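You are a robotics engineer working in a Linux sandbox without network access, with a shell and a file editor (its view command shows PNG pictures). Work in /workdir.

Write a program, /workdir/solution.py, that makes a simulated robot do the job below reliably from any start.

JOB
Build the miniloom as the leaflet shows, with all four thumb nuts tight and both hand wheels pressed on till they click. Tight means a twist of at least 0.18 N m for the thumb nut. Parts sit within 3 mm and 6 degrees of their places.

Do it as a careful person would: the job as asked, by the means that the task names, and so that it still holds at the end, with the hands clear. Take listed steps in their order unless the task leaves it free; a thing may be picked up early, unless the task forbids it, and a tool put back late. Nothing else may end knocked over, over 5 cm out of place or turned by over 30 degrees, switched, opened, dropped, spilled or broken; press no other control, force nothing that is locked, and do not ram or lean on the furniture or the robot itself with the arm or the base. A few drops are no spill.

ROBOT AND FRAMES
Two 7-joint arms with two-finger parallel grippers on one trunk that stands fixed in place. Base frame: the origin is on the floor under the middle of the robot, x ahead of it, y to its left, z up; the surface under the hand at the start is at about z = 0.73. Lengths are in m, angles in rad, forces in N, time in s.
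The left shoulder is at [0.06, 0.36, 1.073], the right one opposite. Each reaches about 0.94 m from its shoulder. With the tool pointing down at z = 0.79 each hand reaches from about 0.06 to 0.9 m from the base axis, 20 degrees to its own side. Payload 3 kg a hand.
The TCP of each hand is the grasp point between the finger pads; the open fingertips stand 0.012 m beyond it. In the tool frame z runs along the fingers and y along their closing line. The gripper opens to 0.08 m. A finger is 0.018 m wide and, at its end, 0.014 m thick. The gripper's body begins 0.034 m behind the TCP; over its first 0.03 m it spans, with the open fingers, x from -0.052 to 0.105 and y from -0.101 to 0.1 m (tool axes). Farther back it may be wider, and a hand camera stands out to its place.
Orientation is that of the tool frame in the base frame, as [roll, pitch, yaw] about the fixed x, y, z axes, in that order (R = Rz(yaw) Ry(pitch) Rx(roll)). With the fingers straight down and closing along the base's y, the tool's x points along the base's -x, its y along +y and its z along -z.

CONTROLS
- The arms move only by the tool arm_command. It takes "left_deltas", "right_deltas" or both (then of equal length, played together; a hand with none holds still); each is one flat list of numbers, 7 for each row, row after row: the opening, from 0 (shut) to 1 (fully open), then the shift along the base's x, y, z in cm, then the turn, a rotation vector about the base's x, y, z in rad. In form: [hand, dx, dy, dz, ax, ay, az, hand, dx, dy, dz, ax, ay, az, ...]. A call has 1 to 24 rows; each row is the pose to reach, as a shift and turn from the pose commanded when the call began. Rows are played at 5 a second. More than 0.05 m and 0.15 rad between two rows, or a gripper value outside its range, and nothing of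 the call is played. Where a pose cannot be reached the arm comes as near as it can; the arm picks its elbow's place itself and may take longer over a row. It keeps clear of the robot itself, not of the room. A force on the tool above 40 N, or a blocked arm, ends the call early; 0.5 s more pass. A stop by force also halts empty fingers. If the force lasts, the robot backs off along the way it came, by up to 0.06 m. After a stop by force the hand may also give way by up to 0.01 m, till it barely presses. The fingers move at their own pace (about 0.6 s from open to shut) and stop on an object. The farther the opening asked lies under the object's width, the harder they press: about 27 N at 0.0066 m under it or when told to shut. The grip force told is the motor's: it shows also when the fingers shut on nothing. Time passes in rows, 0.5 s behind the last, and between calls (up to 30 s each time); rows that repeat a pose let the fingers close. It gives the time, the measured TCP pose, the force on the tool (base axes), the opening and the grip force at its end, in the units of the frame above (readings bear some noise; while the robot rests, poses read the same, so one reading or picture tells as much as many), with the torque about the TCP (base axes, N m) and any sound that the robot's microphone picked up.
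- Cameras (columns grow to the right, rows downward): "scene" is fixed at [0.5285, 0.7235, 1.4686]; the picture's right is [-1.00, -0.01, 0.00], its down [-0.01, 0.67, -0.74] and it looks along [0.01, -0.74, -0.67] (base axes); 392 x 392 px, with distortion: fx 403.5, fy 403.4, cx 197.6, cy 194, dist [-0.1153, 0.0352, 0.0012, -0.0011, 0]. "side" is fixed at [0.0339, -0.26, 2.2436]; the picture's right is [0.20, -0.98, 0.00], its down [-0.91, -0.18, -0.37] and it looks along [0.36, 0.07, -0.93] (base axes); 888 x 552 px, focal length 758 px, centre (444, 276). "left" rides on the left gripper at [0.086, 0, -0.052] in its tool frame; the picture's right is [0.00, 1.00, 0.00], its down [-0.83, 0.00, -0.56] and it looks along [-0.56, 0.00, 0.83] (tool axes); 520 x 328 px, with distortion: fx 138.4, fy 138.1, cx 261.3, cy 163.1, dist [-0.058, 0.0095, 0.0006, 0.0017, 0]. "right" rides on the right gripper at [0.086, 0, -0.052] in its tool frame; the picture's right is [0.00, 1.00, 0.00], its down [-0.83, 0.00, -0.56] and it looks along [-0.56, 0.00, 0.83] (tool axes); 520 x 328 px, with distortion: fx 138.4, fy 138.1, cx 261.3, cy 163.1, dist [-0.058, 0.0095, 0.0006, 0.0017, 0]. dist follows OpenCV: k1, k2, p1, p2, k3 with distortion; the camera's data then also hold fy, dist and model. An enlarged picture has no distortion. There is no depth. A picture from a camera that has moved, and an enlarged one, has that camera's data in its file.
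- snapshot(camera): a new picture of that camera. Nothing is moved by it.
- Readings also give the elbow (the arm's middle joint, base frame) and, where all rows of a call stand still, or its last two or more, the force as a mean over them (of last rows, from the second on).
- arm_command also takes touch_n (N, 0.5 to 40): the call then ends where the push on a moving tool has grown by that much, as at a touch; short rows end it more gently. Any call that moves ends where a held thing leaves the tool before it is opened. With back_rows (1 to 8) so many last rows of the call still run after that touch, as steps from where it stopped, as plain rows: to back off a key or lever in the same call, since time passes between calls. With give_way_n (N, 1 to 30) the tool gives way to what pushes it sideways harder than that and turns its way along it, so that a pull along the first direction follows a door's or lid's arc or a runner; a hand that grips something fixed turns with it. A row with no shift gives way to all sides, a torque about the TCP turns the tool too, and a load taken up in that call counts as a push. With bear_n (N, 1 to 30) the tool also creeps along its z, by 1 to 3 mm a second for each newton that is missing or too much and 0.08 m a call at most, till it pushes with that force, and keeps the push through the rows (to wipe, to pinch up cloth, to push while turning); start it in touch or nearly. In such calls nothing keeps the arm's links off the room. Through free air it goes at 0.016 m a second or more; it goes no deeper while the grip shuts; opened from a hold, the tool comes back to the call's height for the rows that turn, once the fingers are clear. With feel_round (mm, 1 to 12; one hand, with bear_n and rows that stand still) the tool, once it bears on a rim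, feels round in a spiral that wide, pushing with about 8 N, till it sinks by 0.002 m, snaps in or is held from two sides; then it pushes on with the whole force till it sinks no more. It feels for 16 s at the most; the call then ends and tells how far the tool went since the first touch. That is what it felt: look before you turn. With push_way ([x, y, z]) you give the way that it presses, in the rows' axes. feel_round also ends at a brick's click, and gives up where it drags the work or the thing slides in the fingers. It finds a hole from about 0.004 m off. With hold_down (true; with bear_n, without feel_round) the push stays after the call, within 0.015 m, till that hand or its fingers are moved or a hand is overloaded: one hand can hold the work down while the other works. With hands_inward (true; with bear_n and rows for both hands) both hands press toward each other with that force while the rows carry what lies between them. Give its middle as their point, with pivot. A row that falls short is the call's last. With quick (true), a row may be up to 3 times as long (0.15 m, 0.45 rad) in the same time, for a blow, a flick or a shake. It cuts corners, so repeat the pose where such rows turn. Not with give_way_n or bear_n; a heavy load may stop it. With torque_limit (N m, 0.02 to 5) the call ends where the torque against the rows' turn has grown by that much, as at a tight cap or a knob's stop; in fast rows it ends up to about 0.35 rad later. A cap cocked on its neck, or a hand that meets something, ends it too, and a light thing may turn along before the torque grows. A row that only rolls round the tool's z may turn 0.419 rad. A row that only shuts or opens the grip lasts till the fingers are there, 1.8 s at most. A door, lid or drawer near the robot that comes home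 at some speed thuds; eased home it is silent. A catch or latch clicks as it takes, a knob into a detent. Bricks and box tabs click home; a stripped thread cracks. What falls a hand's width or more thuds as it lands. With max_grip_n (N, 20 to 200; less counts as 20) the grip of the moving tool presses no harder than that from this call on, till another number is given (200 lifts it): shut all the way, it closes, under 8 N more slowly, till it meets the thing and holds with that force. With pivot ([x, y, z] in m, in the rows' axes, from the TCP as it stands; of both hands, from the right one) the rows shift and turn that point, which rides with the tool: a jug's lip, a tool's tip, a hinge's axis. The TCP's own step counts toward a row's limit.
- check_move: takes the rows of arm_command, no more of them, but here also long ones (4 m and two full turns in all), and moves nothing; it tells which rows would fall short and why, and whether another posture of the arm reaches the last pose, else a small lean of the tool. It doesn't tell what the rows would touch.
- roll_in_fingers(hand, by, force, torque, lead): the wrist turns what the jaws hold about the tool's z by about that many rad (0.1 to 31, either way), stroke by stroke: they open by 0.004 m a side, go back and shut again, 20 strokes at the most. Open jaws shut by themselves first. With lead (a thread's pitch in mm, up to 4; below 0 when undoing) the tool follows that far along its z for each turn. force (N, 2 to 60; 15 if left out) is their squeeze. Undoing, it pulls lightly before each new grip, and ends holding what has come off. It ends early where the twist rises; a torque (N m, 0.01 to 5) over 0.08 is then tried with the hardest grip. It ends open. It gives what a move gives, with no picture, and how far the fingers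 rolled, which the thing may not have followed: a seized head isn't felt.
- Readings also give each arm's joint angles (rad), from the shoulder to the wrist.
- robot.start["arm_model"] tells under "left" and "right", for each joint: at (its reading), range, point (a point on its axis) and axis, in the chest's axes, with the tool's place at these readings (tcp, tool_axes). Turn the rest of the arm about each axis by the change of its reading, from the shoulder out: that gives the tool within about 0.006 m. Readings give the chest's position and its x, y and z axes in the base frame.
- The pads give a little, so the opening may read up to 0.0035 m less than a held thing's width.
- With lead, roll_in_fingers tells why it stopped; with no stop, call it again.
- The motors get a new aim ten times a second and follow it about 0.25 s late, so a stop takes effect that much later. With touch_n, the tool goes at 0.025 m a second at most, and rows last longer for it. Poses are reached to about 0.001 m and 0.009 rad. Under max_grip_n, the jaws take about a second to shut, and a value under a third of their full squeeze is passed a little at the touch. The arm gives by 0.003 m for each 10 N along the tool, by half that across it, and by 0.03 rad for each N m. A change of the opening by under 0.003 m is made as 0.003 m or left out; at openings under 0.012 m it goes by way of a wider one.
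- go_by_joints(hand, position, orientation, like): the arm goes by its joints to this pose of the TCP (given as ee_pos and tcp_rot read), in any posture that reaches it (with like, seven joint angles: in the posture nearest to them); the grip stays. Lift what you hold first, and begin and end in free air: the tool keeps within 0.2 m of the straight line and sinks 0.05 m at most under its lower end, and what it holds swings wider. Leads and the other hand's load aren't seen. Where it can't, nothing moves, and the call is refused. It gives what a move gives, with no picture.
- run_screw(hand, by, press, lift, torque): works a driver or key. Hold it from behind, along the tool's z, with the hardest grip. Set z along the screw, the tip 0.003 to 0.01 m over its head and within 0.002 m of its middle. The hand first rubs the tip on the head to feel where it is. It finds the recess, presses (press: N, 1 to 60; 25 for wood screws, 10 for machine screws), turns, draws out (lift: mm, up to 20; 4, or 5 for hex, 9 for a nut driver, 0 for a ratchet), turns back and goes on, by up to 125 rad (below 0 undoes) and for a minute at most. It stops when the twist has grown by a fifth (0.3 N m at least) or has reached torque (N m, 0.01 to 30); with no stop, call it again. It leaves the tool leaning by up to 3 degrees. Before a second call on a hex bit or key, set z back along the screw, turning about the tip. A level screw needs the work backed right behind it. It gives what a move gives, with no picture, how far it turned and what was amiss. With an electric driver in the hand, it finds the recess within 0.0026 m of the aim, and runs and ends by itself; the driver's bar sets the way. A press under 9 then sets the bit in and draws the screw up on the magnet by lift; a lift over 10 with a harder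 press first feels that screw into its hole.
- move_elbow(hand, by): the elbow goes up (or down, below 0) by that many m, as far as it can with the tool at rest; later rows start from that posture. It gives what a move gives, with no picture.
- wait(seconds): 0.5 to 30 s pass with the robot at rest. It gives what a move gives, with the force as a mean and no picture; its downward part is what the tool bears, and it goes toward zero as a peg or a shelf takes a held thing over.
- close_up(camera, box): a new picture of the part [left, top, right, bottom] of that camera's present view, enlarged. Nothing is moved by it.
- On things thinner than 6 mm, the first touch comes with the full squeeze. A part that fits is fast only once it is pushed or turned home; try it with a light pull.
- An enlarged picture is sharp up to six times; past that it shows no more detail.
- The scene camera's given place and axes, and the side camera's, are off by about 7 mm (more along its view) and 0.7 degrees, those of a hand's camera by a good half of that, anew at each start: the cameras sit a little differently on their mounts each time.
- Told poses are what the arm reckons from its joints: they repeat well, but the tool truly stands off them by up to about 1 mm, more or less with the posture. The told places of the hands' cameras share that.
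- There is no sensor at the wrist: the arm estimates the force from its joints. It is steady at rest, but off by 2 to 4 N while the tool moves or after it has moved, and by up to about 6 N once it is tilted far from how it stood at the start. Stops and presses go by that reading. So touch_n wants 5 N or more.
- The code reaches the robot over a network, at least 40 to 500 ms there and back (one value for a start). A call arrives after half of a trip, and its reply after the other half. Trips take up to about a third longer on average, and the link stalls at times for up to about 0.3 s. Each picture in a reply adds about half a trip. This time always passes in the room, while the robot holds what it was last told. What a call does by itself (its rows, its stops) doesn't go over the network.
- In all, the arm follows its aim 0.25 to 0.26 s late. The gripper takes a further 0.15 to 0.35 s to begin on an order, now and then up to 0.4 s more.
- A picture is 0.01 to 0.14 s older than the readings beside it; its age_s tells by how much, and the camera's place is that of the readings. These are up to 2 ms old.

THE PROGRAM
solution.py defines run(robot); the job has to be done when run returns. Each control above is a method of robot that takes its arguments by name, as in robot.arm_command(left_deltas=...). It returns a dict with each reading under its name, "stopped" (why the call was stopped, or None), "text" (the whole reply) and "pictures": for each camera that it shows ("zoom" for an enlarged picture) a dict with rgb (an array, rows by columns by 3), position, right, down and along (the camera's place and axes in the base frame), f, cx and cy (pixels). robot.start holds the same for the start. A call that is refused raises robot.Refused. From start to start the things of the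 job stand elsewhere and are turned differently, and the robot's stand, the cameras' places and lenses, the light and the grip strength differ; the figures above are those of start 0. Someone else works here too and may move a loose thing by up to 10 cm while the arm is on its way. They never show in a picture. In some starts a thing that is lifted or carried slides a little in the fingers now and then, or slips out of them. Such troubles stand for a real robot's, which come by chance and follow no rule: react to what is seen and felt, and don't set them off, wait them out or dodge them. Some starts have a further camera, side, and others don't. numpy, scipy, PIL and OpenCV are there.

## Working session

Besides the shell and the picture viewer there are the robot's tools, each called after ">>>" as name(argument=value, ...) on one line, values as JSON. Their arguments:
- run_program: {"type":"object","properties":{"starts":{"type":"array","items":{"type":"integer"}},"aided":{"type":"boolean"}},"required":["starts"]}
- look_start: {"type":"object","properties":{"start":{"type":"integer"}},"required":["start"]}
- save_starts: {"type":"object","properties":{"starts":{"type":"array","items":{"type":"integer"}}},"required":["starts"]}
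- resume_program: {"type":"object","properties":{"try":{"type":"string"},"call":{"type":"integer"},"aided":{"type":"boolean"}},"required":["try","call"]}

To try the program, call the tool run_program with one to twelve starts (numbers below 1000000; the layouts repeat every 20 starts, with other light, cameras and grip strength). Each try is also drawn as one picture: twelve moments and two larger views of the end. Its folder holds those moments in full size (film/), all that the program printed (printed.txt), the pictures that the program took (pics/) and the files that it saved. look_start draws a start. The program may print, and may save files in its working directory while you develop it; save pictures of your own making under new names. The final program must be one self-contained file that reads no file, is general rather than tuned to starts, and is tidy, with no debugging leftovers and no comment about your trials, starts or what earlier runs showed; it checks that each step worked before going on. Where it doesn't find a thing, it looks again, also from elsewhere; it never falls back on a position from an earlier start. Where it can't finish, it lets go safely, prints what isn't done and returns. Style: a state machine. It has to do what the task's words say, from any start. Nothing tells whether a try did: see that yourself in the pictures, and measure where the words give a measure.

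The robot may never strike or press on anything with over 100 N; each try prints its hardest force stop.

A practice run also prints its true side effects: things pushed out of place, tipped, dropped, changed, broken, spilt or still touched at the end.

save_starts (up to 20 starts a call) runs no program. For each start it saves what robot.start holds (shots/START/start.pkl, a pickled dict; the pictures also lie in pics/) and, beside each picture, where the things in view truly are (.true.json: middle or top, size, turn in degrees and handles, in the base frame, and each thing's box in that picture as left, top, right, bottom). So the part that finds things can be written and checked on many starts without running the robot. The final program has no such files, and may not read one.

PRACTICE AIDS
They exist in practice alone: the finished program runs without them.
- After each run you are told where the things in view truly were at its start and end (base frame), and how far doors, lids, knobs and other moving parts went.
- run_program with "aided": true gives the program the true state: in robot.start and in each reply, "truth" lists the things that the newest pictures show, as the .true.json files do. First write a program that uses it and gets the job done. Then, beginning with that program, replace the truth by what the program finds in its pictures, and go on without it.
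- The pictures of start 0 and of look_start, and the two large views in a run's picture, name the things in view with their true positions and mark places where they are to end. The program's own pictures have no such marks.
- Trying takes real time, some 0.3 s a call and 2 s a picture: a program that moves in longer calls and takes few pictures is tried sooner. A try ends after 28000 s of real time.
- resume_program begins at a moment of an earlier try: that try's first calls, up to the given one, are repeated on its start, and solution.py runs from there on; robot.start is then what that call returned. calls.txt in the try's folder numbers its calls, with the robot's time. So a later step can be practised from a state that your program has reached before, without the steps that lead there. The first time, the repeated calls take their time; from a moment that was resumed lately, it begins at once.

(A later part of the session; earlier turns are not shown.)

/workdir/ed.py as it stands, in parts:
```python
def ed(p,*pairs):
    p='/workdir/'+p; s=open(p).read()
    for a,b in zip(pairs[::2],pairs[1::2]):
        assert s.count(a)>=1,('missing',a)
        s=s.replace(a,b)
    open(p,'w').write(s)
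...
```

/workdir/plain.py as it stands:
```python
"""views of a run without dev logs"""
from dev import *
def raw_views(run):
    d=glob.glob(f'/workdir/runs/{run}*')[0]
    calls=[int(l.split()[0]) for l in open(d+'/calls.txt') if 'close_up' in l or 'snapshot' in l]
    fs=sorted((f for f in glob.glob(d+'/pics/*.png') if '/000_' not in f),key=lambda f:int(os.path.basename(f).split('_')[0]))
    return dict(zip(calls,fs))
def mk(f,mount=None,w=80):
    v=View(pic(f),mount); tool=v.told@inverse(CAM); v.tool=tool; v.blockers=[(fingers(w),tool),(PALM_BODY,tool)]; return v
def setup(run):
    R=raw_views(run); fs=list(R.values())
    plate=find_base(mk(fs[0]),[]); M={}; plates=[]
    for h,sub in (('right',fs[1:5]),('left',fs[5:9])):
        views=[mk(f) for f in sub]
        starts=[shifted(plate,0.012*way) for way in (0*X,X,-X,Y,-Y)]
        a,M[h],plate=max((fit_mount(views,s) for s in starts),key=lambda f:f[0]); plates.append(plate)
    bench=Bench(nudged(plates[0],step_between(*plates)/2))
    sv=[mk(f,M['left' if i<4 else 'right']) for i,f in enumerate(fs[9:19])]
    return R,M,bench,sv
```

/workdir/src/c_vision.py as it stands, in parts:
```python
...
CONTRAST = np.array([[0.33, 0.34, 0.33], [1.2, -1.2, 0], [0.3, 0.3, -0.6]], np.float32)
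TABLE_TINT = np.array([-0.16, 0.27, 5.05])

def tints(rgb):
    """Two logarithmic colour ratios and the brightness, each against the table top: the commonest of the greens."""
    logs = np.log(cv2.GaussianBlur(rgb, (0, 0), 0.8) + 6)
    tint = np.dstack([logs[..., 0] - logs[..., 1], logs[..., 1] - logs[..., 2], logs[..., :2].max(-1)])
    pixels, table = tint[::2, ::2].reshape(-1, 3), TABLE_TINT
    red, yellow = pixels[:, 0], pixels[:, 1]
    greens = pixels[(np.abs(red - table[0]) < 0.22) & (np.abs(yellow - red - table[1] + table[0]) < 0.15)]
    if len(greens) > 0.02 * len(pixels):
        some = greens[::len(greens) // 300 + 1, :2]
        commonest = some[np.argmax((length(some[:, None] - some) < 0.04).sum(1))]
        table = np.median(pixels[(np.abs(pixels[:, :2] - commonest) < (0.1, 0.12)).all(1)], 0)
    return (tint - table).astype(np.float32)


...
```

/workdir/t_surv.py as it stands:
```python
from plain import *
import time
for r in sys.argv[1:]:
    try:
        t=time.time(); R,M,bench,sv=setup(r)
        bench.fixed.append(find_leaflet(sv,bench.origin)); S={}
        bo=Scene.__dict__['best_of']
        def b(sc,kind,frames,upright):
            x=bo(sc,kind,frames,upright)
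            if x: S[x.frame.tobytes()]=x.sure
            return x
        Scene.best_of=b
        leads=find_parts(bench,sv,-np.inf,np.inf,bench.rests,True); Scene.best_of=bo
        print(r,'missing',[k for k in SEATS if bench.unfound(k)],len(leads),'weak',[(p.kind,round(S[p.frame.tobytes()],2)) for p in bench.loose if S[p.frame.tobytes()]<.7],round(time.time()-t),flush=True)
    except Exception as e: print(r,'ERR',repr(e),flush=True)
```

View /workdir/pics/a.jpg

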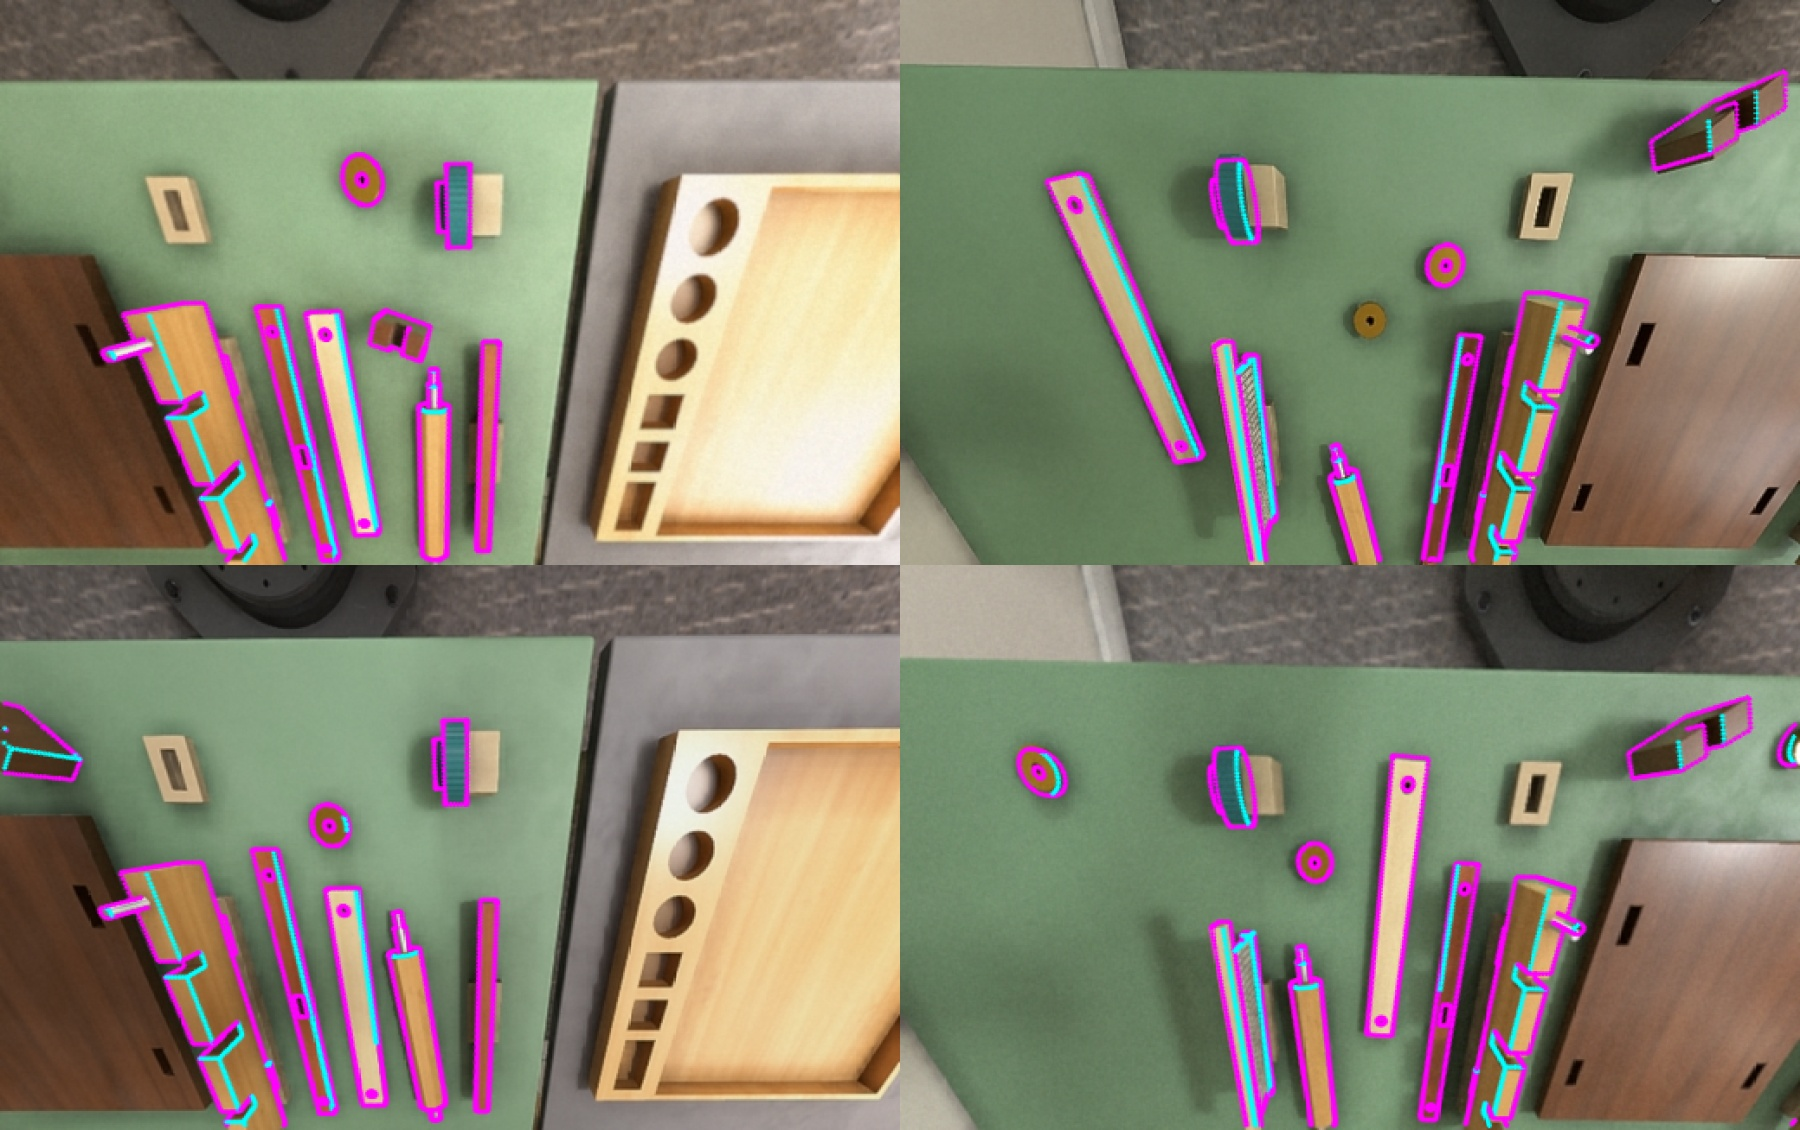

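```bash
cd /workdir && cat > /tmp/a6.py <<'EOF'
from plain import *
rows=[]
srcs=[(int(d.split('/')[-1]),d) for d in sorted(glob.glob('shots/3??'))]+[(210,'runs/037_start210')]
for s,d in srcs:
    for h in('left','right'):
        rgb=cv2.imread(f'{d}/pics/000_{h}.png')[...,::-1].astype(np.float32)
        t=tints(rgb); logs=np.log(cv2.GaussianBlur(rgb,(0,0),.8)+6)[0,0]; ref=np.array([logs[0]-logs[1],logs[1]-logs[2],logs[:2].max()])-t[0,0]
        m=(np.abs(t[...,:2])<(.05,.07)).all(-1); g=rgb.mean(-1); me=cv2.erode(m.astype(np.uint8),np.ones((5,5)))>0
        noise=1.48*np.median(np.abs(g-cv2.GaussianBlur(g,(0,0),1.5))[me]) if me.sum()>50 else np.nan
        gr=lambda a:np.hypot(*np.gradient(a)); e=gr(cv2.GaussianBlur(g,(0,0),2)); k=e>np.percentile(e,98); sharp=np.percentile(gr(g)[k]/e[k],90)
        rows.append((s,h,*ref,ref[1]-ref[0],m.mean(),noise,sharp,(rgb.min(-1)>250).mean()))
for i,n in enumerate(['red','yellow','bright','green','share','noise','sharp','blown'],2):
    R=sorted((r for r in rows if np.isfinite(r[i])),key=lambda r:r[i]); f=lambda r:f"{r[0]}{r[1][0]}:{r[i]:.2f}"
    print(n,*map(f,R[:5]),'.. med',f"{R[len(R)//2][i]:.2f}",'..',*map(f,R[-5:]))
EOF
python3 /tmp/a6.py
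```

```text
red 394l:-0.35 366r:-0.32 357r:-0.29 318l:-0.26 318r:-0.23 .. med -0.16 .. 343l:-0.09 332l:-0.08 399r:-0.05 308r:-0.05 210r:-0.04
yellow 318l:0.17 385r:0.17 394l:0.18 344l:0.19 366r:0.21 .. med 0.28 .. 210l:0.36 308r:0.36 332l:0.36 323r:0.36 210r:0.41
bright 374l:4.39 324l:4.42 339r:4.42 347r:4.44 396r:4.49 .. med 4.76 .. 341l:5.03 316l:5.04 329l:5.04 331l:5.05 337l:5.15
green 399r:0.36 379l:0.36 356l:0.36 385r:0.38 311l:0.38 .. med 0.44 .. 323r:0.52 366r:0.53 364r:0.53 394l:0.53 357r:0.55
share 371r:0.10 300r:0.11 345r:0.12 331r:0.12 327l:0.12 .. med 0.19 .. 361r:0.29 317r:0.30 354r:0.31 310r:0.32 313r:0.32
noise 397r:0.61 317r:0.62 210r:0.62 380l:0.63 339r:0.64 .. med 1.10 .. 324r:2.13 382r:2.14 333r:2.14 389l:2.27 338l:2.35
sharp 303r:2.01 380l:2.10 355r:2.13 328l:2.14 393l:2.16 .. med 2.99 .. 374r:3.92 309r:3.98 382r:3.99 390r:4.00 380r:4.23
blown 300l:0.00 301r:0.00 302l:0.00 302r:0.00 303r:0.00 .. med 0.00 .. 303l:0.01 338l:0.02 321l:0.02 360l:0.02 375r:0.12
```

```bash
cd /workdir && python3 - <<'EOF'
from ed import *
ed('src/c_vision.py',"TABLE_TINT = np.array([-0.16, 0.27, 5.05])","TABLE_TINT = np.array([-0.18, 0.27, 4.9])","< 0.22) &","< 0.24) &","table[0]) < 0.15)]","table[0]) < 0.16)]")
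EOF
sed -n 5,24p src/c_vision.py; ./par.sh t_surv.py 037_start210 033_start119; ./build.sh x_dev.py
```

```text
CONTRAST = np.array([[0.33, 0.34, 0.33], [1.2, -1.2, 0], [0.3, 0.3, -0.6]], np.float32)
TABLE_TINT = np.array([-0.18, 0.27, 4.9])


def tints(rgb):
    """Two logarithmic colour ratios and the brightness, each against the table top: the commonest of the greens."""
    logs = np.log(cv2.GaussianBlur(rgb, (0, 0), 0.8) + 6)
    tint = np.dstack([logs[..., 0] - logs[..., 1], logs[..., 1] - logs[..., 2], logs[..., :2].max(-1)])
    pixels, table = tint[::2, ::2].reshape(-1, 3), TABLE_TINT
    red, yellow = pixels[:, 0], pixels[:, 1]
    greens = pixels[(np.abs(red - table[0]) < 0.24) & (np.abs(yellow - red - table[1] + table[0]) < 0.16)]
    if len(greens) > 0.02 * len(pixels):
        some = greens[::len(greens) // 300 + 1, :2]
        commonest = some[np.argmax((length(some[:, None] - some) < 0.04).sum(1))]
        table = np.median(pixels[(np.abs(pixels[:, :2] - commonest) < (0.1, 0.12)).all(1)], 0)
    return (tint - table).astype(np.float32)


class View:
    """A picture with its camera. `mount` corrects the told place of the camera."""
037_start210 missing [] 0 weak [] 11
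033_start119 missing [] 0 weak [] 11
```

>>> run_program(starts=[394,366,357,399,308,374,324,338,303,380,375,332])

```text
start 394: the program ran to its end; ended at 1521 s after 792 calls; force stops 0; side effects: none; picture: runs/043_start394/film.png
truly, at the start (base frame, m): side frame middle [0.58, 0.095, 0.79], turned -90.0 degrees; keeper strip middle [0.64, 0.147, 0.735], turned 97.0 degrees; cross rail middle [0.564, 0.207, 0.736], turned 1.0 degrees; loom beam middle [0.546, 0.27, 0.743], turned -100.0 degrees; heddle block middle [0.424, 0.208, 0.76], turned 121.0 degrees; side frame middle [0.58, -0.265, 0.79], turned -90.0 degrees; keeper strip middle [0.566, -0.553, 0.735], turned 97.0 degrees; cross rail middle [0.7, -0.36, 0.736], turned 12.0 degrees; loom beam middle [0.576, -0.437, 0.743], turned -90.0 degrees; heddle block middle [0.429, -0.412, 0.76], turned 163.0 degrees; stretcher middle [0.495, 0.337, 0.745], turned 4.0 degrees; small heddle middle [0.58, -0.488, 0.773], turned 0.0 degrees; thumb nut middle [0.374, -0.037, 0.736], turned -151.0 degrees; thumb nut middle [0.361, 0.33, 0.736], turned 111.0 degrees; hand wheel middle [0.4, 0.29, 0.761], turned 90.0 degrees; thumb nut middle [0.416, -0.323, 0.736], turned 57.0 degrees
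truly, at the end (base frame, m): side frame middle [0.556, 0.015, 0.794], turned -90.0 degrees; keeper strip middle [0.557, 0.014, 0.821], turned -90.0 degrees; cross rail middle [0.665, -0.076, 0.832], turned -90.0 degrees; loom beam middle [0.492, -0.081, 0.795], turned 0.0 degrees; heddle block middle [0.557, 0.015, 0.847], turned -90.0 degrees; side frame middle [0.557, -0.165, 0.794], turned -90.0 degrees; keeper strip middle [0.557, -0.166, 0.821], turned -90.0 degrees; cross rail middle [0.449, -0.075, 0.832], turned 90.0 degrees; loom beam middle [0.622, -0.081, 0.795], turned 0.0 degrees; heddle block middle [0.557, -0.166, 0.847], turned -90.0 degrees; stretcher middle [0.557, -0.076, 0.775], turned -90.0 degrees; small heddle middle [0.557, -0.077, 0.841], turned 90.0 degrees; thumb nut middle [0.664, 0.014, 0.844], turned -144.0 degrees; thumb nut middle [0.665, -0.165, 0.844], turned 40.0 degrees; hand wheel middle [0.492, -0.184, 0.795], turned 0.0 degrees; thumb nut middle [0.449, -0.165, 0.844], turned -165.0 degrees
The miniloom is built.

start 366: the program ran to its end; ended at 1603 s after 775 calls; force stops 0; side effects: none; picture: runs/043_start366/film.png
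truly, at the start (base frame, m): side frame middle [0.58, 0.145, 0.79], turned -90.0 degrees; keeper strip middle [0.543, 0.203, 0.735], turned -89.0 degrees; cross rail middle [0.59, 0.25, 0.736], turned 4.0 degrees; loom beam middle [0.626, 0.31, 0.743], turned -95.0 degrees; heddle block middle [0.384, 0.075, 0.76], turned 79.0 degrees; side frame middle [0.58, -0.215, 0.79], turned -90.0 degrees; keeper strip middle [0.695, -0.273, 0.735], turned 100.0 degrees; cross rail middle [0.548, -0.586, 0.736], turned 110.0 degrees; loom beam middle [0.532, -0.355, 0.743], turned -95.0 degrees; heddle block middle [0.377, -0.35, 0.76], turned 35.0 degrees; stretcher middle [0.58, 0.368, 0.747], turned 0.0 degrees; small heddle middle [0.58, -0.438, 0.773], turned 0.0 degrees; thumb nut middle [0.384, 0.396, 0.736], turned -128.0 degrees; thumb nut middle [0.411, 0.255, 0.736], turned -52.0 degrees; hand wheel middle [0.4, 0.34, 0.761], turned 90.0 degrees; thumb nut middle [0.471, -0.27, 0.736], turned -162.0 degrees
truly, at the end (base frame, m): side frame middle [0.557, 0.056, 0.794], turned -90.0 degrees; keeper strip middle [0.557, 0.057, 0.821], turned 90.0 degrees; cross rail middle [0.664, -0.034, 0.832], turned -91.0 degrees; loom beam middle [0.491, -0.039, 0.795], turned 0.0 degrees; heddle block middle [0.557, 0.057, 0.847], turned 90.0 degrees; side frame middle [0.555, -0.124, 0.794], turned -91.0 degrees; keeper strip middle [0.556, -0.124, 0.821], turned 89.0 degrees; cross rail middle [0.449, -0.033, 0.832], turned -90.0 degrees; loom beam middle [0.621, -0.04, 0.795], turned -1.0 degrees; heddle block middle [0.555, -0.124, 0.847], turned 89.0 degrees; stretcher middle [0.556, -0.034, 0.775], turned -90.0 degrees; small heddle middle [0.556, -0.033,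 0.841], turned 90.0 degrees; thumb nut middle [0.665, 0.055, 0.844], turned -164.0 degrees; thumb nut middle [0.449, 0.057, 0.844], turned -18.0 degrees; hand wheel middle [0.491, -0.142, 0.795], turned 0.0 degrees; thumb nut middle [0.447, -0.123, 0.844], turned -166.0 degrees
The miniloom is built.

start 357: the program ran to its end; ended at 916 s after 444 calls; force stops 1, the hardest at 52 N; side effects: sl rail0 on the floor; picture: runs/043_start357/film.png
truly, at the start (base frame, m): side frame middle [0.58, 0.145, 0.79], turned -90.0 degrees; keeper strip middle [0.548, 0.18, 0.735], turned -90.0 degrees; cross rail middle [0.382, 0.01, 0.736], turned 97.0 degrees; loom beam middle [0.685, 0.281, 0.743], turned -88.0 degrees; heddle block middle [0.576, 0.231, 0.76], turned -48.0 degrees; side frame middle [0.58, -0.215, 0.79], turned -90.0 degrees; keeper strip middle [0.521, -0.537, 0.735], turned -86.0 degrees; cross rail middle [0.616, -0.27, 0.736], turned 5.0 degrees; loom beam middle [0.568, -0.394, 0.743], turned -84.0 degrees; heddle block middle [0.475, -0.325, 0.76], turned 119.0 degrees; stretcher middle [0.558, 0.411, 0.745], turned -20.0 degrees; small heddle middle [0.58, -0.438, 0.773], turned 0.0 degrees; thumb nut middle [0.47, 0.311, 0.736], turned -18.0 degrees; thumb nut middle [0.375, 0.181, 0.736], turned -164.0 degrees; hand wheel middle [0.4, 0.34, 0.761], turned 90.0 degrees; thumb nut middle [0.371, -0.133, 0.736], turned 2.0 degrees
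truly, at the end (base frame, m): side frame middle [0.55, 0.057, 0.794], turned -89.0 degrees; keeper strip middle [0.551, 0.056, 0.821], turned -89.0 degrees; cross rail middle [0.328, 0.216, 0.006], turned 19.0 degrees; loom beam middle [0.486, -0.039, 0.795], turned 1.0 degrees; heddle block middle [0.576, 0.231, 0.76], turned -48.0 degrees; side frame middle [0.553, -0.124, 0.794], turned -89.0 degrees; keeper strip middle [0.553, -0.123, 0.821], turned -89.0 degrees; cross rail middle [0.444, -0.035, 0.832], turned 91.0 degrees; loom beam middle [0.616, -0.038, 0.795], turned 1.0 degrees; heddle block middle [0.442, -0.337, 0.76], turned 90.0 degrees; stretcher middle [0.551, -0.032, 0.775], turned -89.0 degrees; small heddle middle [0.661, -0.438, 0.772], turned 0.0 degrees; thumb nut middle [0.47, 0.311, 0.736], turned -18.0 degrees; thumb nut middle [0.375, 0.181, 0.736], turned -164.0 degrees; hand wheel middle [0.4, 0.34, 0.761], turned 90.0 degrees; thumb nut middle [0.371, -0.133, 0.736], turned 2.0 degrees
sight: stopped in row 3 (right hand): the held thing left the tool; the commanded pose is now the measured one
lift: stopped in row 6 (right hand): the held thing left the tool; the commanded pose is now the measured one
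sight: stopped in row 7 (left hand): the held thing left the tool; the commanded pose is now the measured one
search: stopped in row 13 (right hand): the force on the tool passed its limit at 52 N (the readings are from after the stop); the commanded pose is now the measured one
not fitted: rail, nut, nut, nut, nut, wheel, wheel, block, block, heddle

start 399: the program ran to its end; ended at 1609 s after 829 calls; force stops 1, the hardest at 40 N; side effects: none; picture: runs/043_start399/film.png
truly, at the start (base frame, m): side frame middle [0.63, 0.145, 0.79], turned -90.0 degrees; keeper strip middle [0.637, 0.221, 0.735], turned -89.0 degrees; cross rail middle [0.586, 0.268, 0.736], turned 0.0 degrees; loom beam middle [0.66, 0.316, 0.743], turned -93.0 degrees; heddle block middle [0.504, 0.108, 0.76], turned 101.0 degrees; side frame middle [0.63, -0.215, 0.79], turned -90.0 degrees; keeper strip middle [0.583, -0.263, 0.735], turned -90.0 degrees; cross rail middle [0.65, -0.32, 0.736], turned 0.0 degrees; loom beam middle [0.619, -0.377, 0.743], turned -83.0 degrees; heddle block middle [0.406, -0.223, 0.76], turned -127.0 degrees; stretcher middle [0.602, 0.409, 0.745], turned 18.0 degrees; small heddle middle [0.63, -0.438, 0.773], turned 0.0 degrees; thumb nut middle [0.512, 0.324, 0.736], turned 34.0 degrees; thumb nut middle [0.401, 0.137, 0.736], turned -15.0 degrees; hand wheel middle [0.45, 0.34, 0.761], turned 90.0 degrees; thumb nut middle [0.476, -0.548, 0.736], turned -50.0 degrees
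truly, at the end (base frame, m): side frame middle [0.607, 0.058, 0.794], turned -91.0 degrees; keeper strip middle [0.607, 0.059, 0.821], turned -91.0 degrees; cross rail middle [0.499, -0.03, 0.832], turned -91.0 degrees; loom beam middle [0.541, -0.036, 0.795], turned -1.0 degrees; heddle block middle [0.607, 0.059, 0.847], turned 89.0 degrees; side frame middle [0.605, -0.121, 0.794], turned -90.0 degrees; keeper strip middle [0.605, -0.122, 0.821], turned -91.0 degrees; cross rail middle [0.714, -0.032, 0.832], turned 89.0 degrees; loom beam middle [0.671, -0.037, 0.795], turned -1.0 degrees; heddle block middle [0.606, -0.122, 0.847], turned 90.0 degrees; stretcher middle [0.606, -0.032, 0.775], turned 90.0 degrees; small heddle middle [0.607, -0.031, 0.841], turned 90.0 degrees; thumb nut middle [0.715, 0.057, 0.844], turned 1.0 degrees; thumb nut middle [0.499, 0.06, 0.844], turned -102.0 degrees; hand wheel middle [0.54, -0.14, 0.795], turned 0.0 degrees; thumb nut middle [0.497, -0.12, 0.844], turned -38.0 degrees
grasp: the hand touched something over the keeper
The miniloom is built.

start 308: the program ran to its end; ended at 1405 s after 782 calls; force stops 0; side effects: none; picture: runs/043_start308/film.png
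truly, at the start (base frame, m): side frame middle [0.58, 0.095, 0.79], turned -90.0 degrees; keeper strip middle [0.572, 0.148, 0.735], turned -90.0 degrees; cross rail middle [0.58, 0.202, 0.736], turned 0.0 degrees; loom beam middle [0.596, 0.257, 0.743], turned -84.0 degrees; heddle block middle [0.386, 0.02, 0.76], turned -49.0 degrees; side frame middle [0.58, -0.265, 0.79], turned -90.0 degrees; keeper strip middle [0.57, -0.312, 0.735], turned -91.0 degrees; cross rail middle [0.488, -0.366, 0.736], turned -3.0 degrees; loom beam middle [0.612, -0.436, 0.743], turned -86.0 degrees; heddle block middle [0.374, -0.192, 0.76], turned 34.0 degrees; stretcher middle [0.58, 0.318, 0.747], turned 0.0 degrees; small heddle middle [0.58, -0.488, 0.773], turned 0.0 degrees; thumb nut middle [0.369, -0.09, 0.736], turned 108.0 degrees; thumb nut middle [0.433, 0.201, 0.736], turned -39.0 degrees; hand wheel middle [0.4, 0.29, 0.761], turned 90.0 degrees; thumb nut middle [0.445, -0.428, 0.736], turned -98.0 degrees
truly, at the end (base frame, m): side frame middle [0.559, 0.011, 0.794], turned -91.0 degrees; keeper strip middle [0.558, 0.01, 0.821], turned 90.0 degrees; cross rail middle [0.665, -0.081, 0.832], turned -91.0 degrees; loom beam middle [0.493, -0.085, 0.795], turned -1.0 degrees; heddle block middle [0.558, 0.011, 0.847], turned -90.0 degrees; side frame middle [0.557, -0.169, 0.794], turned -91.0 degrees; keeper strip middle [0.557, -0.17, 0.821], turned 89.0 degrees; cross rail middle [0.449, -0.079, 0.832], turned 89.0 degrees; loom beam middle [0.623, -0.086, 0.795], turned -1.0 degrees; heddle block middle [0.557, -0.17, 0.847], turned 89.0 degrees; stretcher middle [0.558, -0.08, 0.775], turned -91.0 degrees; small heddle middle [0.558, -0.079, 0.841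], turned 89.0 degrees; thumb nut middle [0.667, 0.009, 0.844], turned -162.0 degrees; thumb nut middle [0.451, 0.012, 0.844], turned -100.0 degrees; hand wheel middle [0.492, -0.188, 0.795], turned 0.0 degrees; thumb nut middle [0.665, -0.171, 0.844], turned -98.0 degrees
The miniloom is built.

start 374: the program ran to its end; ended at 1573 s after 805 calls; force stops 0; side effects: none; picture: runs/043_start374/film.png
truly, at the start (base frame, m): side frame middle [0.58, 0.095, 0.79], turned -90.0 degrees; keeper strip middle [0.64, 0.147, 0.735], turned 97.0 degrees; cross rail middle [0.564, 0.207, 0.736], turned 1.0 degrees; loom beam middle [0.546, 0.27, 0.743], turned -100.0 degrees; heddle block middle [0.424, 0.208, 0.76], turned 121.0 degrees; side frame middle [0.58, -0.265, 0.79], turned -90.0 degrees; keeper strip middle [0.566, -0.553, 0.735], turned 97.0 degrees; cross rail middle [0.7, -0.36, 0.736], turned 12.0 degrees; loom beam middle [0.576, -0.437, 0.743], turned -90.0 degrees; heddle block middle [0.429, -0.412, 0.76], turned 163.0 degrees; stretcher middle [0.495, 0.337, 0.745], turned 4.0 degrees; small heddle middle [0.58, -0.488, 0.773], turned 0.0 degrees; thumb nut middle [0.374, -0.037, 0.736], turned -151.0 degrees; thumb nut middle [0.361, 0.33, 0.736], turned 111.0 degrees; hand wheel middle [0.4, 0.29, 0.761], turned 90.0 degrees; thumb nut middle [0.416, -0.323, 0.736], turned 57.0 degrees
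truly, at the end (base frame, m): side frame middle [0.557, 0.013, 0.794], turned -91.0 degrees; keeper strip middle [0.556, 0.013, 0.821], turned -91.0 degrees; cross rail middle [0.664, -0.078, 0.832], turned -91.0 degrees; loom beam middle [0.491, -0.081, 0.795], turned 0.0 degrees; heddle block middle [0.557, 0.013, 0.847], turned -90.0 degrees; side frame middle [0.555, -0.166, 0.794], turned -91.0 degrees; keeper strip middle [0.555, -0.167, 0.821], turned -91.0 degrees; cross rail middle [0.448, -0.076, 0.832], turned 89.0 degrees; loom beam middle [0.621, -0.083, 0.795], turned -1.0 degrees; heddle block middle [0.556, -0.167, 0.847], turned -91.0 degrees; stretcher middle [0.556, -0.077, 0.775], turned -91.0 degrees; small heddle middle [0.556, -0.077, 0.841], turned 90.0 degrees; thumb nut middle [0.665, 0.012, 0.844], turned 38.0 degrees; thumb nut middle [0.663, -0.168, 0.844], turned 73.0 degrees; hand wheel middle [0.49, -0.184, 0.795], turned 0.0 degrees; thumb nut middle [0.447, -0.165, 0.844], turned 71.0 degrees
sight: stopped in row 10 (left hand): the held thing left the tool; the commanded pose is now the measured one
The miniloom is built.

start 324: the program ran to its end; ended at 1689 s after 836 calls; force stops 0; side effects: none; picture: runs/043_start324/film.png
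truly, at the start (base frame, m): side frame middle [0.58, 0.145, 0.79], turned -90.0 degrees; keeper strip middle [0.593, 0.102, 0.735], turned -92.0 degrees; cross rail middle [0.691, 0.254, 0.736], turned -6.0 degrees; loom beam middle [0.552, 0.32, 0.743], turned -95.0 degrees; heddle block middle [0.375, 0.055, 0.76], turned 108.0 degrees; side frame middle [0.58, -0.215, 0.79], turned -90.0 degrees; keeper strip middle [0.583, -0.275, 0.735], turned -82.0 degrees; cross rail middle [0.572, -0.334, 0.736], turned 0.0 degrees; loom beam middle [0.603, -0.39, 0.743], turned -85.0 degrees; heddle block middle [0.375, -0.139, 0.76], turned -28.0 degrees; stretcher middle [0.58, 0.368, 0.747], turned 0.0 degrees; small heddle middle [0.58, -0.438, 0.773], turned 0.0 degrees; thumb nut middle [0.743, 0.173, 0.736], turned 102.0 degrees; thumb nut middle [0.445, 0.401, 0.736], turned 167.0 degrees; hand wheel middle [0.4, 0.34, 0.761], turned 90.0 degrees; thumb nut middle [0.376, 0.01, 0.736], turned 68.0 degrees
truly, at the end (base frame, m): side frame middle [0.555, -0.127, 0.794], turned -88.0 degrees; keeper strip middle [0.55, 0.053, 0.821], turned 92.0 degrees; cross rail middle [0.445, -0.04, 0.832], turned -88.0 degrees; loom beam middle [0.487, -0.044, 0.795], turned 2.0 degrees; heddle block middle [0.55, 0.054, 0.847], turned -88.0 degrees; side frame middle [0.549, 0.053, 0.794], turned -88.0 degrees; keeper strip middle [0.556, -0.126, 0.821], turned -88.0 degrees; cross rail middle [0.66, -0.033, 0.832], turned -88.0 degrees; loom beam middle [0.617, -0.04, 0.795], turned 2.0 degrees; heddle block middle [0.556, -0.126, 0.847], turned -88.0 degrees; stretcher middle [0.551, -0.036, 0.775], turned -88.0 degrees; small heddle middle [0.553, -0.036, 0.841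], turned 92.0 degrees; thumb nut middle [0.447, -0.13, 0.844], turned 32.0 degrees; thumb nut middle [0.441, 0.05, 0.844], turned 30.0 degrees; hand wheel middle [0.491, -0.147, 0.795], turned 174.0 degrees; thumb nut middle [0.657, 0.057, 0.844], turned 13.0 degrees
The miniloom is built.

start 338: the program ran to its end; ended at 1065 s after 512 calls; force stops 0; side effects: none; picture: runs/043_start338/film.png
truly, at the start (base frame, m): side frame middle [0.68, 0.145, 0.79], turned -90.0 degrees; keeper strip middle [0.707, 0.204, 0.735], turned -92.0 degrees; cross rail middle [0.718, 0.11, 0.736], turned -179.0 degrees; loom beam middle [0.617, 0.261, 0.743], turned -84.0 degrees; heddle block middle [0.47, -0.048, 0.76], turned 155.0 degrees; side frame middle [0.68, -0.215, 0.79], turned -90.0 degrees; keeper strip middle [0.656, -0.276, 0.735], turned -88.0 degrees; cross rail middle [0.68, -0.318, 0.736], turned 0.0 degrees; loom beam middle [0.659, -0.366, 0.743], turned -92.0 degrees; heddle block middle [0.597, -0.58, 0.76], turned 76.0 degrees; stretcher middle [0.699, 0.412, 0.745], turned -5.0 degrees; small heddle middle [0.68, -0.438, 0.773], turned 0.0 degrees; thumb nut middle [0.479, 0.081, 0.736], turned 47.0 degrees; thumb nut middle [0.623, 0.33, 0.736], turned -48.0 degrees; hand wheel middle [0.5, 0.34, 0.761], turned 90.0 degrees; thumb nut middle [0.679, -0.494, 0.736], turned 144.0 degrees
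truly, at the end (base frame, m): side frame middle [0.655, 0.055, 0.794], turned -91.0 degrees; keeper strip middle [0.654, 0.055, 0.821], turned -90.0 degrees; cross rail middle [0.718, 0.11, 0.736], turned -179.0 degrees; loom beam middle [0.588, -0.04, 0.795], turned -1.0 degrees; heddle block middle [0.47, -0.048, 0.76], turned 155.0 degrees; side frame middle [0.653, -0.125, 0.794], turned 90.0 degrees; keeper strip middle [0.652, -0.124, 0.821], turned -90.0 degrees; cross rail middle [0.546, -0.034, 0.832], turned -91.0 degrees; loom beam middle [0.718, -0.041, 0.795], turned -1.0 degrees; heddle block middle [0.597, -0.58, 0.76], turned 76.0 degrees; stretcher middle [0.654, -0.034, 0.775], turned -91.0 degrees; small heddle middle [0.759, -0.437, 0.772], turned 1.0 degrees; thumb nut middle [0.479, 0.081, 0.736], turned 47.0 degrees; thumb nut middle [0.623, 0.33, 0.736], turned -48.0 degrees; hand wheel middle [0.5, 0.34, 0.761], turned 90.0 degrees; thumb nut middle [0.679, -0.494, 0.736], turned 144.0 degrees
lay_down: the keeper had to be laid down
retry: the frame does not go in
retry: the frame does not go in
lay_down: the rail had to be laid down
lay_down: the rail had to be laid down
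lift: stopped in row 6 (left hand): the held thing left the tool; the commanded pose is now the measured one
not fitted: rail, nut, nut, nut, nut, wheel, wheel, block, block, heddle

start 303: the program ran to its end; ended at 1694 s after 905 calls; force stops 0; side effects: none; picture: runs/043_start303/film.png
truly, at the start (base frame, m): side frame middle [0.43, 0.245, 0.79], turned -90.0 degrees; keeper strip middle [0.423, 0.294, 0.735], turned -88.0 degrees; cross rail middle [0.42, 0.349, 0.736], turned 2.0 degrees; loom beam middle [0.523, 0.418, 0.743], turned -87.0 degrees; heddle block middle [0.229, 0.077, 0.76], turned -54.0 degrees; side frame middle [0.43, -0.115, 0.79], turned -90.0 degrees; keeper strip middle [0.389, -0.167, 0.735], turned -91.0 degrees; cross rail middle [0.383, -0.217, 0.736], turned -7.0 degrees; loom beam middle [0.524, -0.287, 0.743], turned -90.0 degrees; heddle block middle [0.245, -0.237, 0.76], turned -139.0 degrees; stretcher middle [0.43, 0.468, 0.747], turned 0.0 degrees; small heddle middle [0.43, -0.338, 0.773], turned 0.0 degrees; thumb nut middle [0.226, 0.2, 0.736], turned 171.0 degrees; thumb nut middle [0.26, 0.314, 0.736], turned 122.0 degrees; hand wheel middle [0.25, 0.44, 0.761], turned 90.0 degrees; thumb nut middle [0.326, -0.284, 0.736], turned 105.0 degrees
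truly, at the end (base frame, m): side frame middle [0.404, 0.167, 0.794], turned -89.0 degrees; keeper strip middle [0.404, 0.167, 0.821], turned 91.0 degrees; cross rail middle [0.298, 0.075, 0.832], turned -89.0 degrees; loom beam middle [0.341, 0.071, 0.795], turned 1.0 degrees; heddle block middle [0.408, -0.013, 0.847], turned -89.0 degrees; side frame middle [0.408, -0.013, 0.794], turned -89.0 degrees; keeper strip middle [0.408, -0.013, 0.821], turned 91.0 degrees; cross rail middle [0.514, 0.08, 0.832], turned 91.0 degrees; loom beam middle [0.471, 0.073, 0.795], turned 1.0 degrees; heddle block middle [0.404, 0.167, 0.847], turned 91.0 degrees; stretcher middle [0.406, 0.077, 0.775], turned -89.0 degrees; small heddle middle [0.406, 0.078, 0.841], turned 91.0 degrees; thumb nut middle [0.3, -0.015, 0.844], turned 148.0 degrees; thumb nut middle [0.516, -0.011, 0.844], turned 165.0 degrees; hand wheel middle [0.343, -0.033, 0.795], turned 1.0 degrees; thumb nut middle [0.512, 0.169, 0.844], turned 7.0 degrees
grasp: the hand touched something over the nut
sight: the arm fell short
The miniloom is built.

start 380: the program ran to its end; ended at 1445 s after 760 calls; force stops 0; side effects: none; picture: runs/043_start380/film.png
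truly, at the start (base frame, m): side frame middle [0.68, 0.045, 0.79], turned -90.0 degrees; keeper strip middle [0.691, 0.092, 0.735], turned -87.0 degrees; cross rail middle [0.703, 0.141, 0.736], turned 1.0 degrees; loom beam middle [0.703, 0.22, 0.743], turned -97.0 degrees; heddle block middle [0.602, 0.313, 0.76], turned -46.0 degrees; side frame middle [0.68, -0.315, 0.79], turned -90.0 degrees; keeper strip middle [0.657, -0.391, 0.735], turned 79.0 degrees; cross rail middle [0.752, -0.667, 0.736], turned 151.0 degrees; loom beam middle [0.679, -0.475, 0.743], turned -101.0 degrees; heddle block middle [0.505, -0.469, 0.76], turned 53.0 degrees; stretcher middle [0.68, 0.268, 0.747], turned 0.0 degrees; small heddle middle [0.68, -0.538, 0.773], turned 0.0 degrees; thumb nut middle [0.473, -0.066, 0.736], turned -161.0 degrees; thumb nut middle [0.481, -0.122, 0.736], turned -179.0 degrees; hand wheel middle [0.5, 0.24, 0.761], turned 90.0 degrees; thumb nut middle [0.498, -0.61, 0.736], turned -148.0 degrees
truly, at the end (base frame, m): side frame middle [0.652, -0.044, 0.794], turned -89.0 degrees; keeper strip middle [0.652, -0.044, 0.821], turned 91.0 degrees; cross rail middle [0.761, -0.133, 0.832], turned 90.0 degrees; loom beam middle [0.587, -0.14, 0.795], turned 1.0 degrees; heddle block middle [0.652, -0.044, 0.847], turned 91.0 degrees; side frame middle [0.654, -0.224, 0.794], turned -89.0 degrees; keeper strip middle [0.654, -0.224, 0.821], turned 91.0 degrees; cross rail middle [0.545, -0.136, 0.832], turned -89.0 degrees; loom beam middle [0.718, -0.139, 0.795], turned 0.0 degrees; heddle block middle [0.655, -0.224, 0.847], turned 91.0 degrees; stretcher middle [0.653, -0.135, 0.775], turned -89.0 degrees; small heddle middle [0.653,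 -0.133, 0.841], turned 91.0 degrees; thumb nut middle [0.762, -0.223, 0.844], turned -65.0 degrees; thumb nut middle [0.76, -0.043, 0.844], turned -127.0 degrees; hand wheel middle [0.719, -0.242, 0.795], turned 0.0 degrees; thumb nut middle [0.544, -0.045, 0.844], turned 24.0 degrees
The miniloom is built.

start 375: the program ran to its end; ended at 1888 s after 845 calls; force stops 0; side effects: none; picture: runs/043_start375/film.png
truly, at the start (base frame, m): side frame middle [0.48, 0.195, 0.79], turned -90.0 degrees; keeper strip middle [0.5, 0.25, 0.735], turned -90.0 degrees; cross rail middle [0.441, 0.293, 0.736], turned -2.0 degrees; loom beam middle [0.452, 0.369, 0.743], turned -83.0 degrees; heddle block middle [0.307, 0.269, 0.76], turned 169.0 degrees; side frame middle [0.48, -0.165, 0.79], turned -90.0 degrees; keeper strip middle [0.496, -0.211, 0.735], turned -89.0 degrees; cross rail middle [0.506, -0.469, 0.736], turned -165.0 degrees; loom beam middle [0.476, -0.332, 0.743], turned -89.0 degrees; heddle block middle [0.481, -0.27, 0.76], turned -109.0 degrees; stretcher middle [0.496, 0.461, 0.745], turned -177.0 degrees; small heddle middle [0.48, -0.388, 0.773], turned 0.0 degrees; thumb nut middle [0.348, 0.452, 0.736], turned -116.0 degrees; thumb nut middle [0.283, 0.119, 0.736], turned -90.0 degrees; hand wheel middle [0.3, 0.39, 0.761], turned 90.0 degrees; thumb nut middle [0.343, -0.431, 0.736], turned -90.0 degrees
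truly, at the end (base frame, m): side frame middle [0.45, 0.106, 0.794], turned -91.0 degrees; keeper strip middle [0.45, 0.106, 0.821], turned -91.0 degrees; cross rail middle [0.341, 0.017, 0.832], turned -91.0 degrees; loom beam middle [0.384, 0.01, 0.795], turned 0.0 degrees; heddle block middle [0.45, 0.106, 0.847], turned -91.0 degrees; side frame middle [0.448, -0.074, 0.794], turned -91.0 degrees; keeper strip middle [0.448, -0.074, 0.821], turned -91.0 degrees; cross rail middle [0.556, 0.016, 0.832], turned -91.0 degrees; loom beam middle [0.514, 0.01, 0.795], turned -1.0 degrees; heddle block middle [0.448, -0.073, 0.847], turned 89.0 degrees; stretcher middle [0.449, 0.015, 0.775], turned 89.0 degrees; small heddle middle [0.448, 0.018, 0.841], turned 89.0 degrees; thumb nut middle [0.34, -0.073, 0.844], turned 129.0 degrees; thumb nut middle [0.558, 0.105, 0.844], turned 114.0 degrees; hand wheel middle [0.383, -0.093, 0.795], turned 0.0 degrees; thumb nut middle [0.556, -0.075, 0.844], turned 89.0 degrees
The miniloom is built.

start 332: the program ran to its end; ended at 1922 s after 1036 calls; force stops 0; side effects: none; picture: runs/043_start332/film.png
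truly, at the start (base frame, m): side frame middle [0.58, 0.095, 0.79], turned -90.0 degrees; keeper strip middle [0.559, 0.06, 0.735], turned 91.0 degrees; cross rail middle [0.613, 0.171, 0.736], turned -2.0 degrees; loom beam middle [0.602, 0.26, 0.743], turned -86.0 degrees; heddle block middle [0.378, -0.124, 0.76], turned -59.0 degrees; side frame middle [0.58, -0.265, 0.79], turned -90.0 degrees; keeper strip middle [0.477, -0.323, 0.735], turned -86.0 degrees; cross rail middle [0.601, -0.376, 0.736], turned -3.0 degrees; loom beam middle [0.572, -0.431, 0.743], turned -92.0 degrees; heddle block middle [0.446, -0.627, 0.76], turned -92.0 degrees; stretcher middle [0.58, 0.318, 0.747], turned 0.0 degrees; small heddle middle [0.58, -0.488, 0.773], turned 0.0 degrees; thumb nut middle [0.389, 0.341, 0.736], turned 172.0 degrees; thumb nut middle [0.407, 0.214, 0.736], turned -112.0 degrees; hand wheel middle [0.4, 0.29, 0.761], turned 90.0 degrees; thumb nut middle [0.594, -0.571, 0.736], turned 2.0 degrees
truly, at the end (base frame, m): side frame middle [0.556, -0.171, 0.794], turned -90.0 degrees; keeper strip middle [0.558, 0.009, 0.821], turned 90.0 degrees; cross rail middle [0.449, -0.081, 0.832], turned -91.0 degrees; loom beam middle [0.492, -0.086, 0.795], turned 0.0 degrees; heddle block middle [0.556, -0.171, 0.847], turned -90.0 degrees; side frame middle [0.557, 0.009, 0.794], turned -90.0 degrees; keeper strip middle [0.556, -0.171, 0.821], turned -90.0 degrees; cross rail middle [0.665, -0.082, 0.832], turned 90.0 degrees; loom beam middle [0.622, -0.087, 0.795], turned 0.0 degrees; heddle block middle [0.557, 0.01, 0.847], turned -90.0 degrees; stretcher middle [0.557, -0.081, 0.775], turned -90.0 degrees; small heddle middle [0.557, -0.082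, 0.841], turned 90.0 degrees; thumb nut middle [0.448, -0.171, 0.844], turned 28.0 degrees; thumb nut middle [0.449, 0.01, 0.844], turned -108.0 degrees; hand wheel middle [0.491, -0.189, 0.795], turned 2.0 degrees; thumb nut middle [0.665, 0.008, 0.844], turned 122.0 degrees
grasp: the nut is not in the fingers
lift: stopped in row 6 (right hand): the held thing left the tool; the commanded pose is now the measured one
lift: stopped in row 6 (right hand): the held thing left the tool; the commanded pose is now the measured one
sight: stopped in row 10 (right hand): the held thing left the tool; the commanded pose is now the measured one
sight: stopped in row 6 (left hand): the held thing left the tool; the commanded pose is now the measured one
sight: stopped in row 9 (right hand): the held thing left the tool; the commanded pose is now the measured one
The miniloom is built.
```

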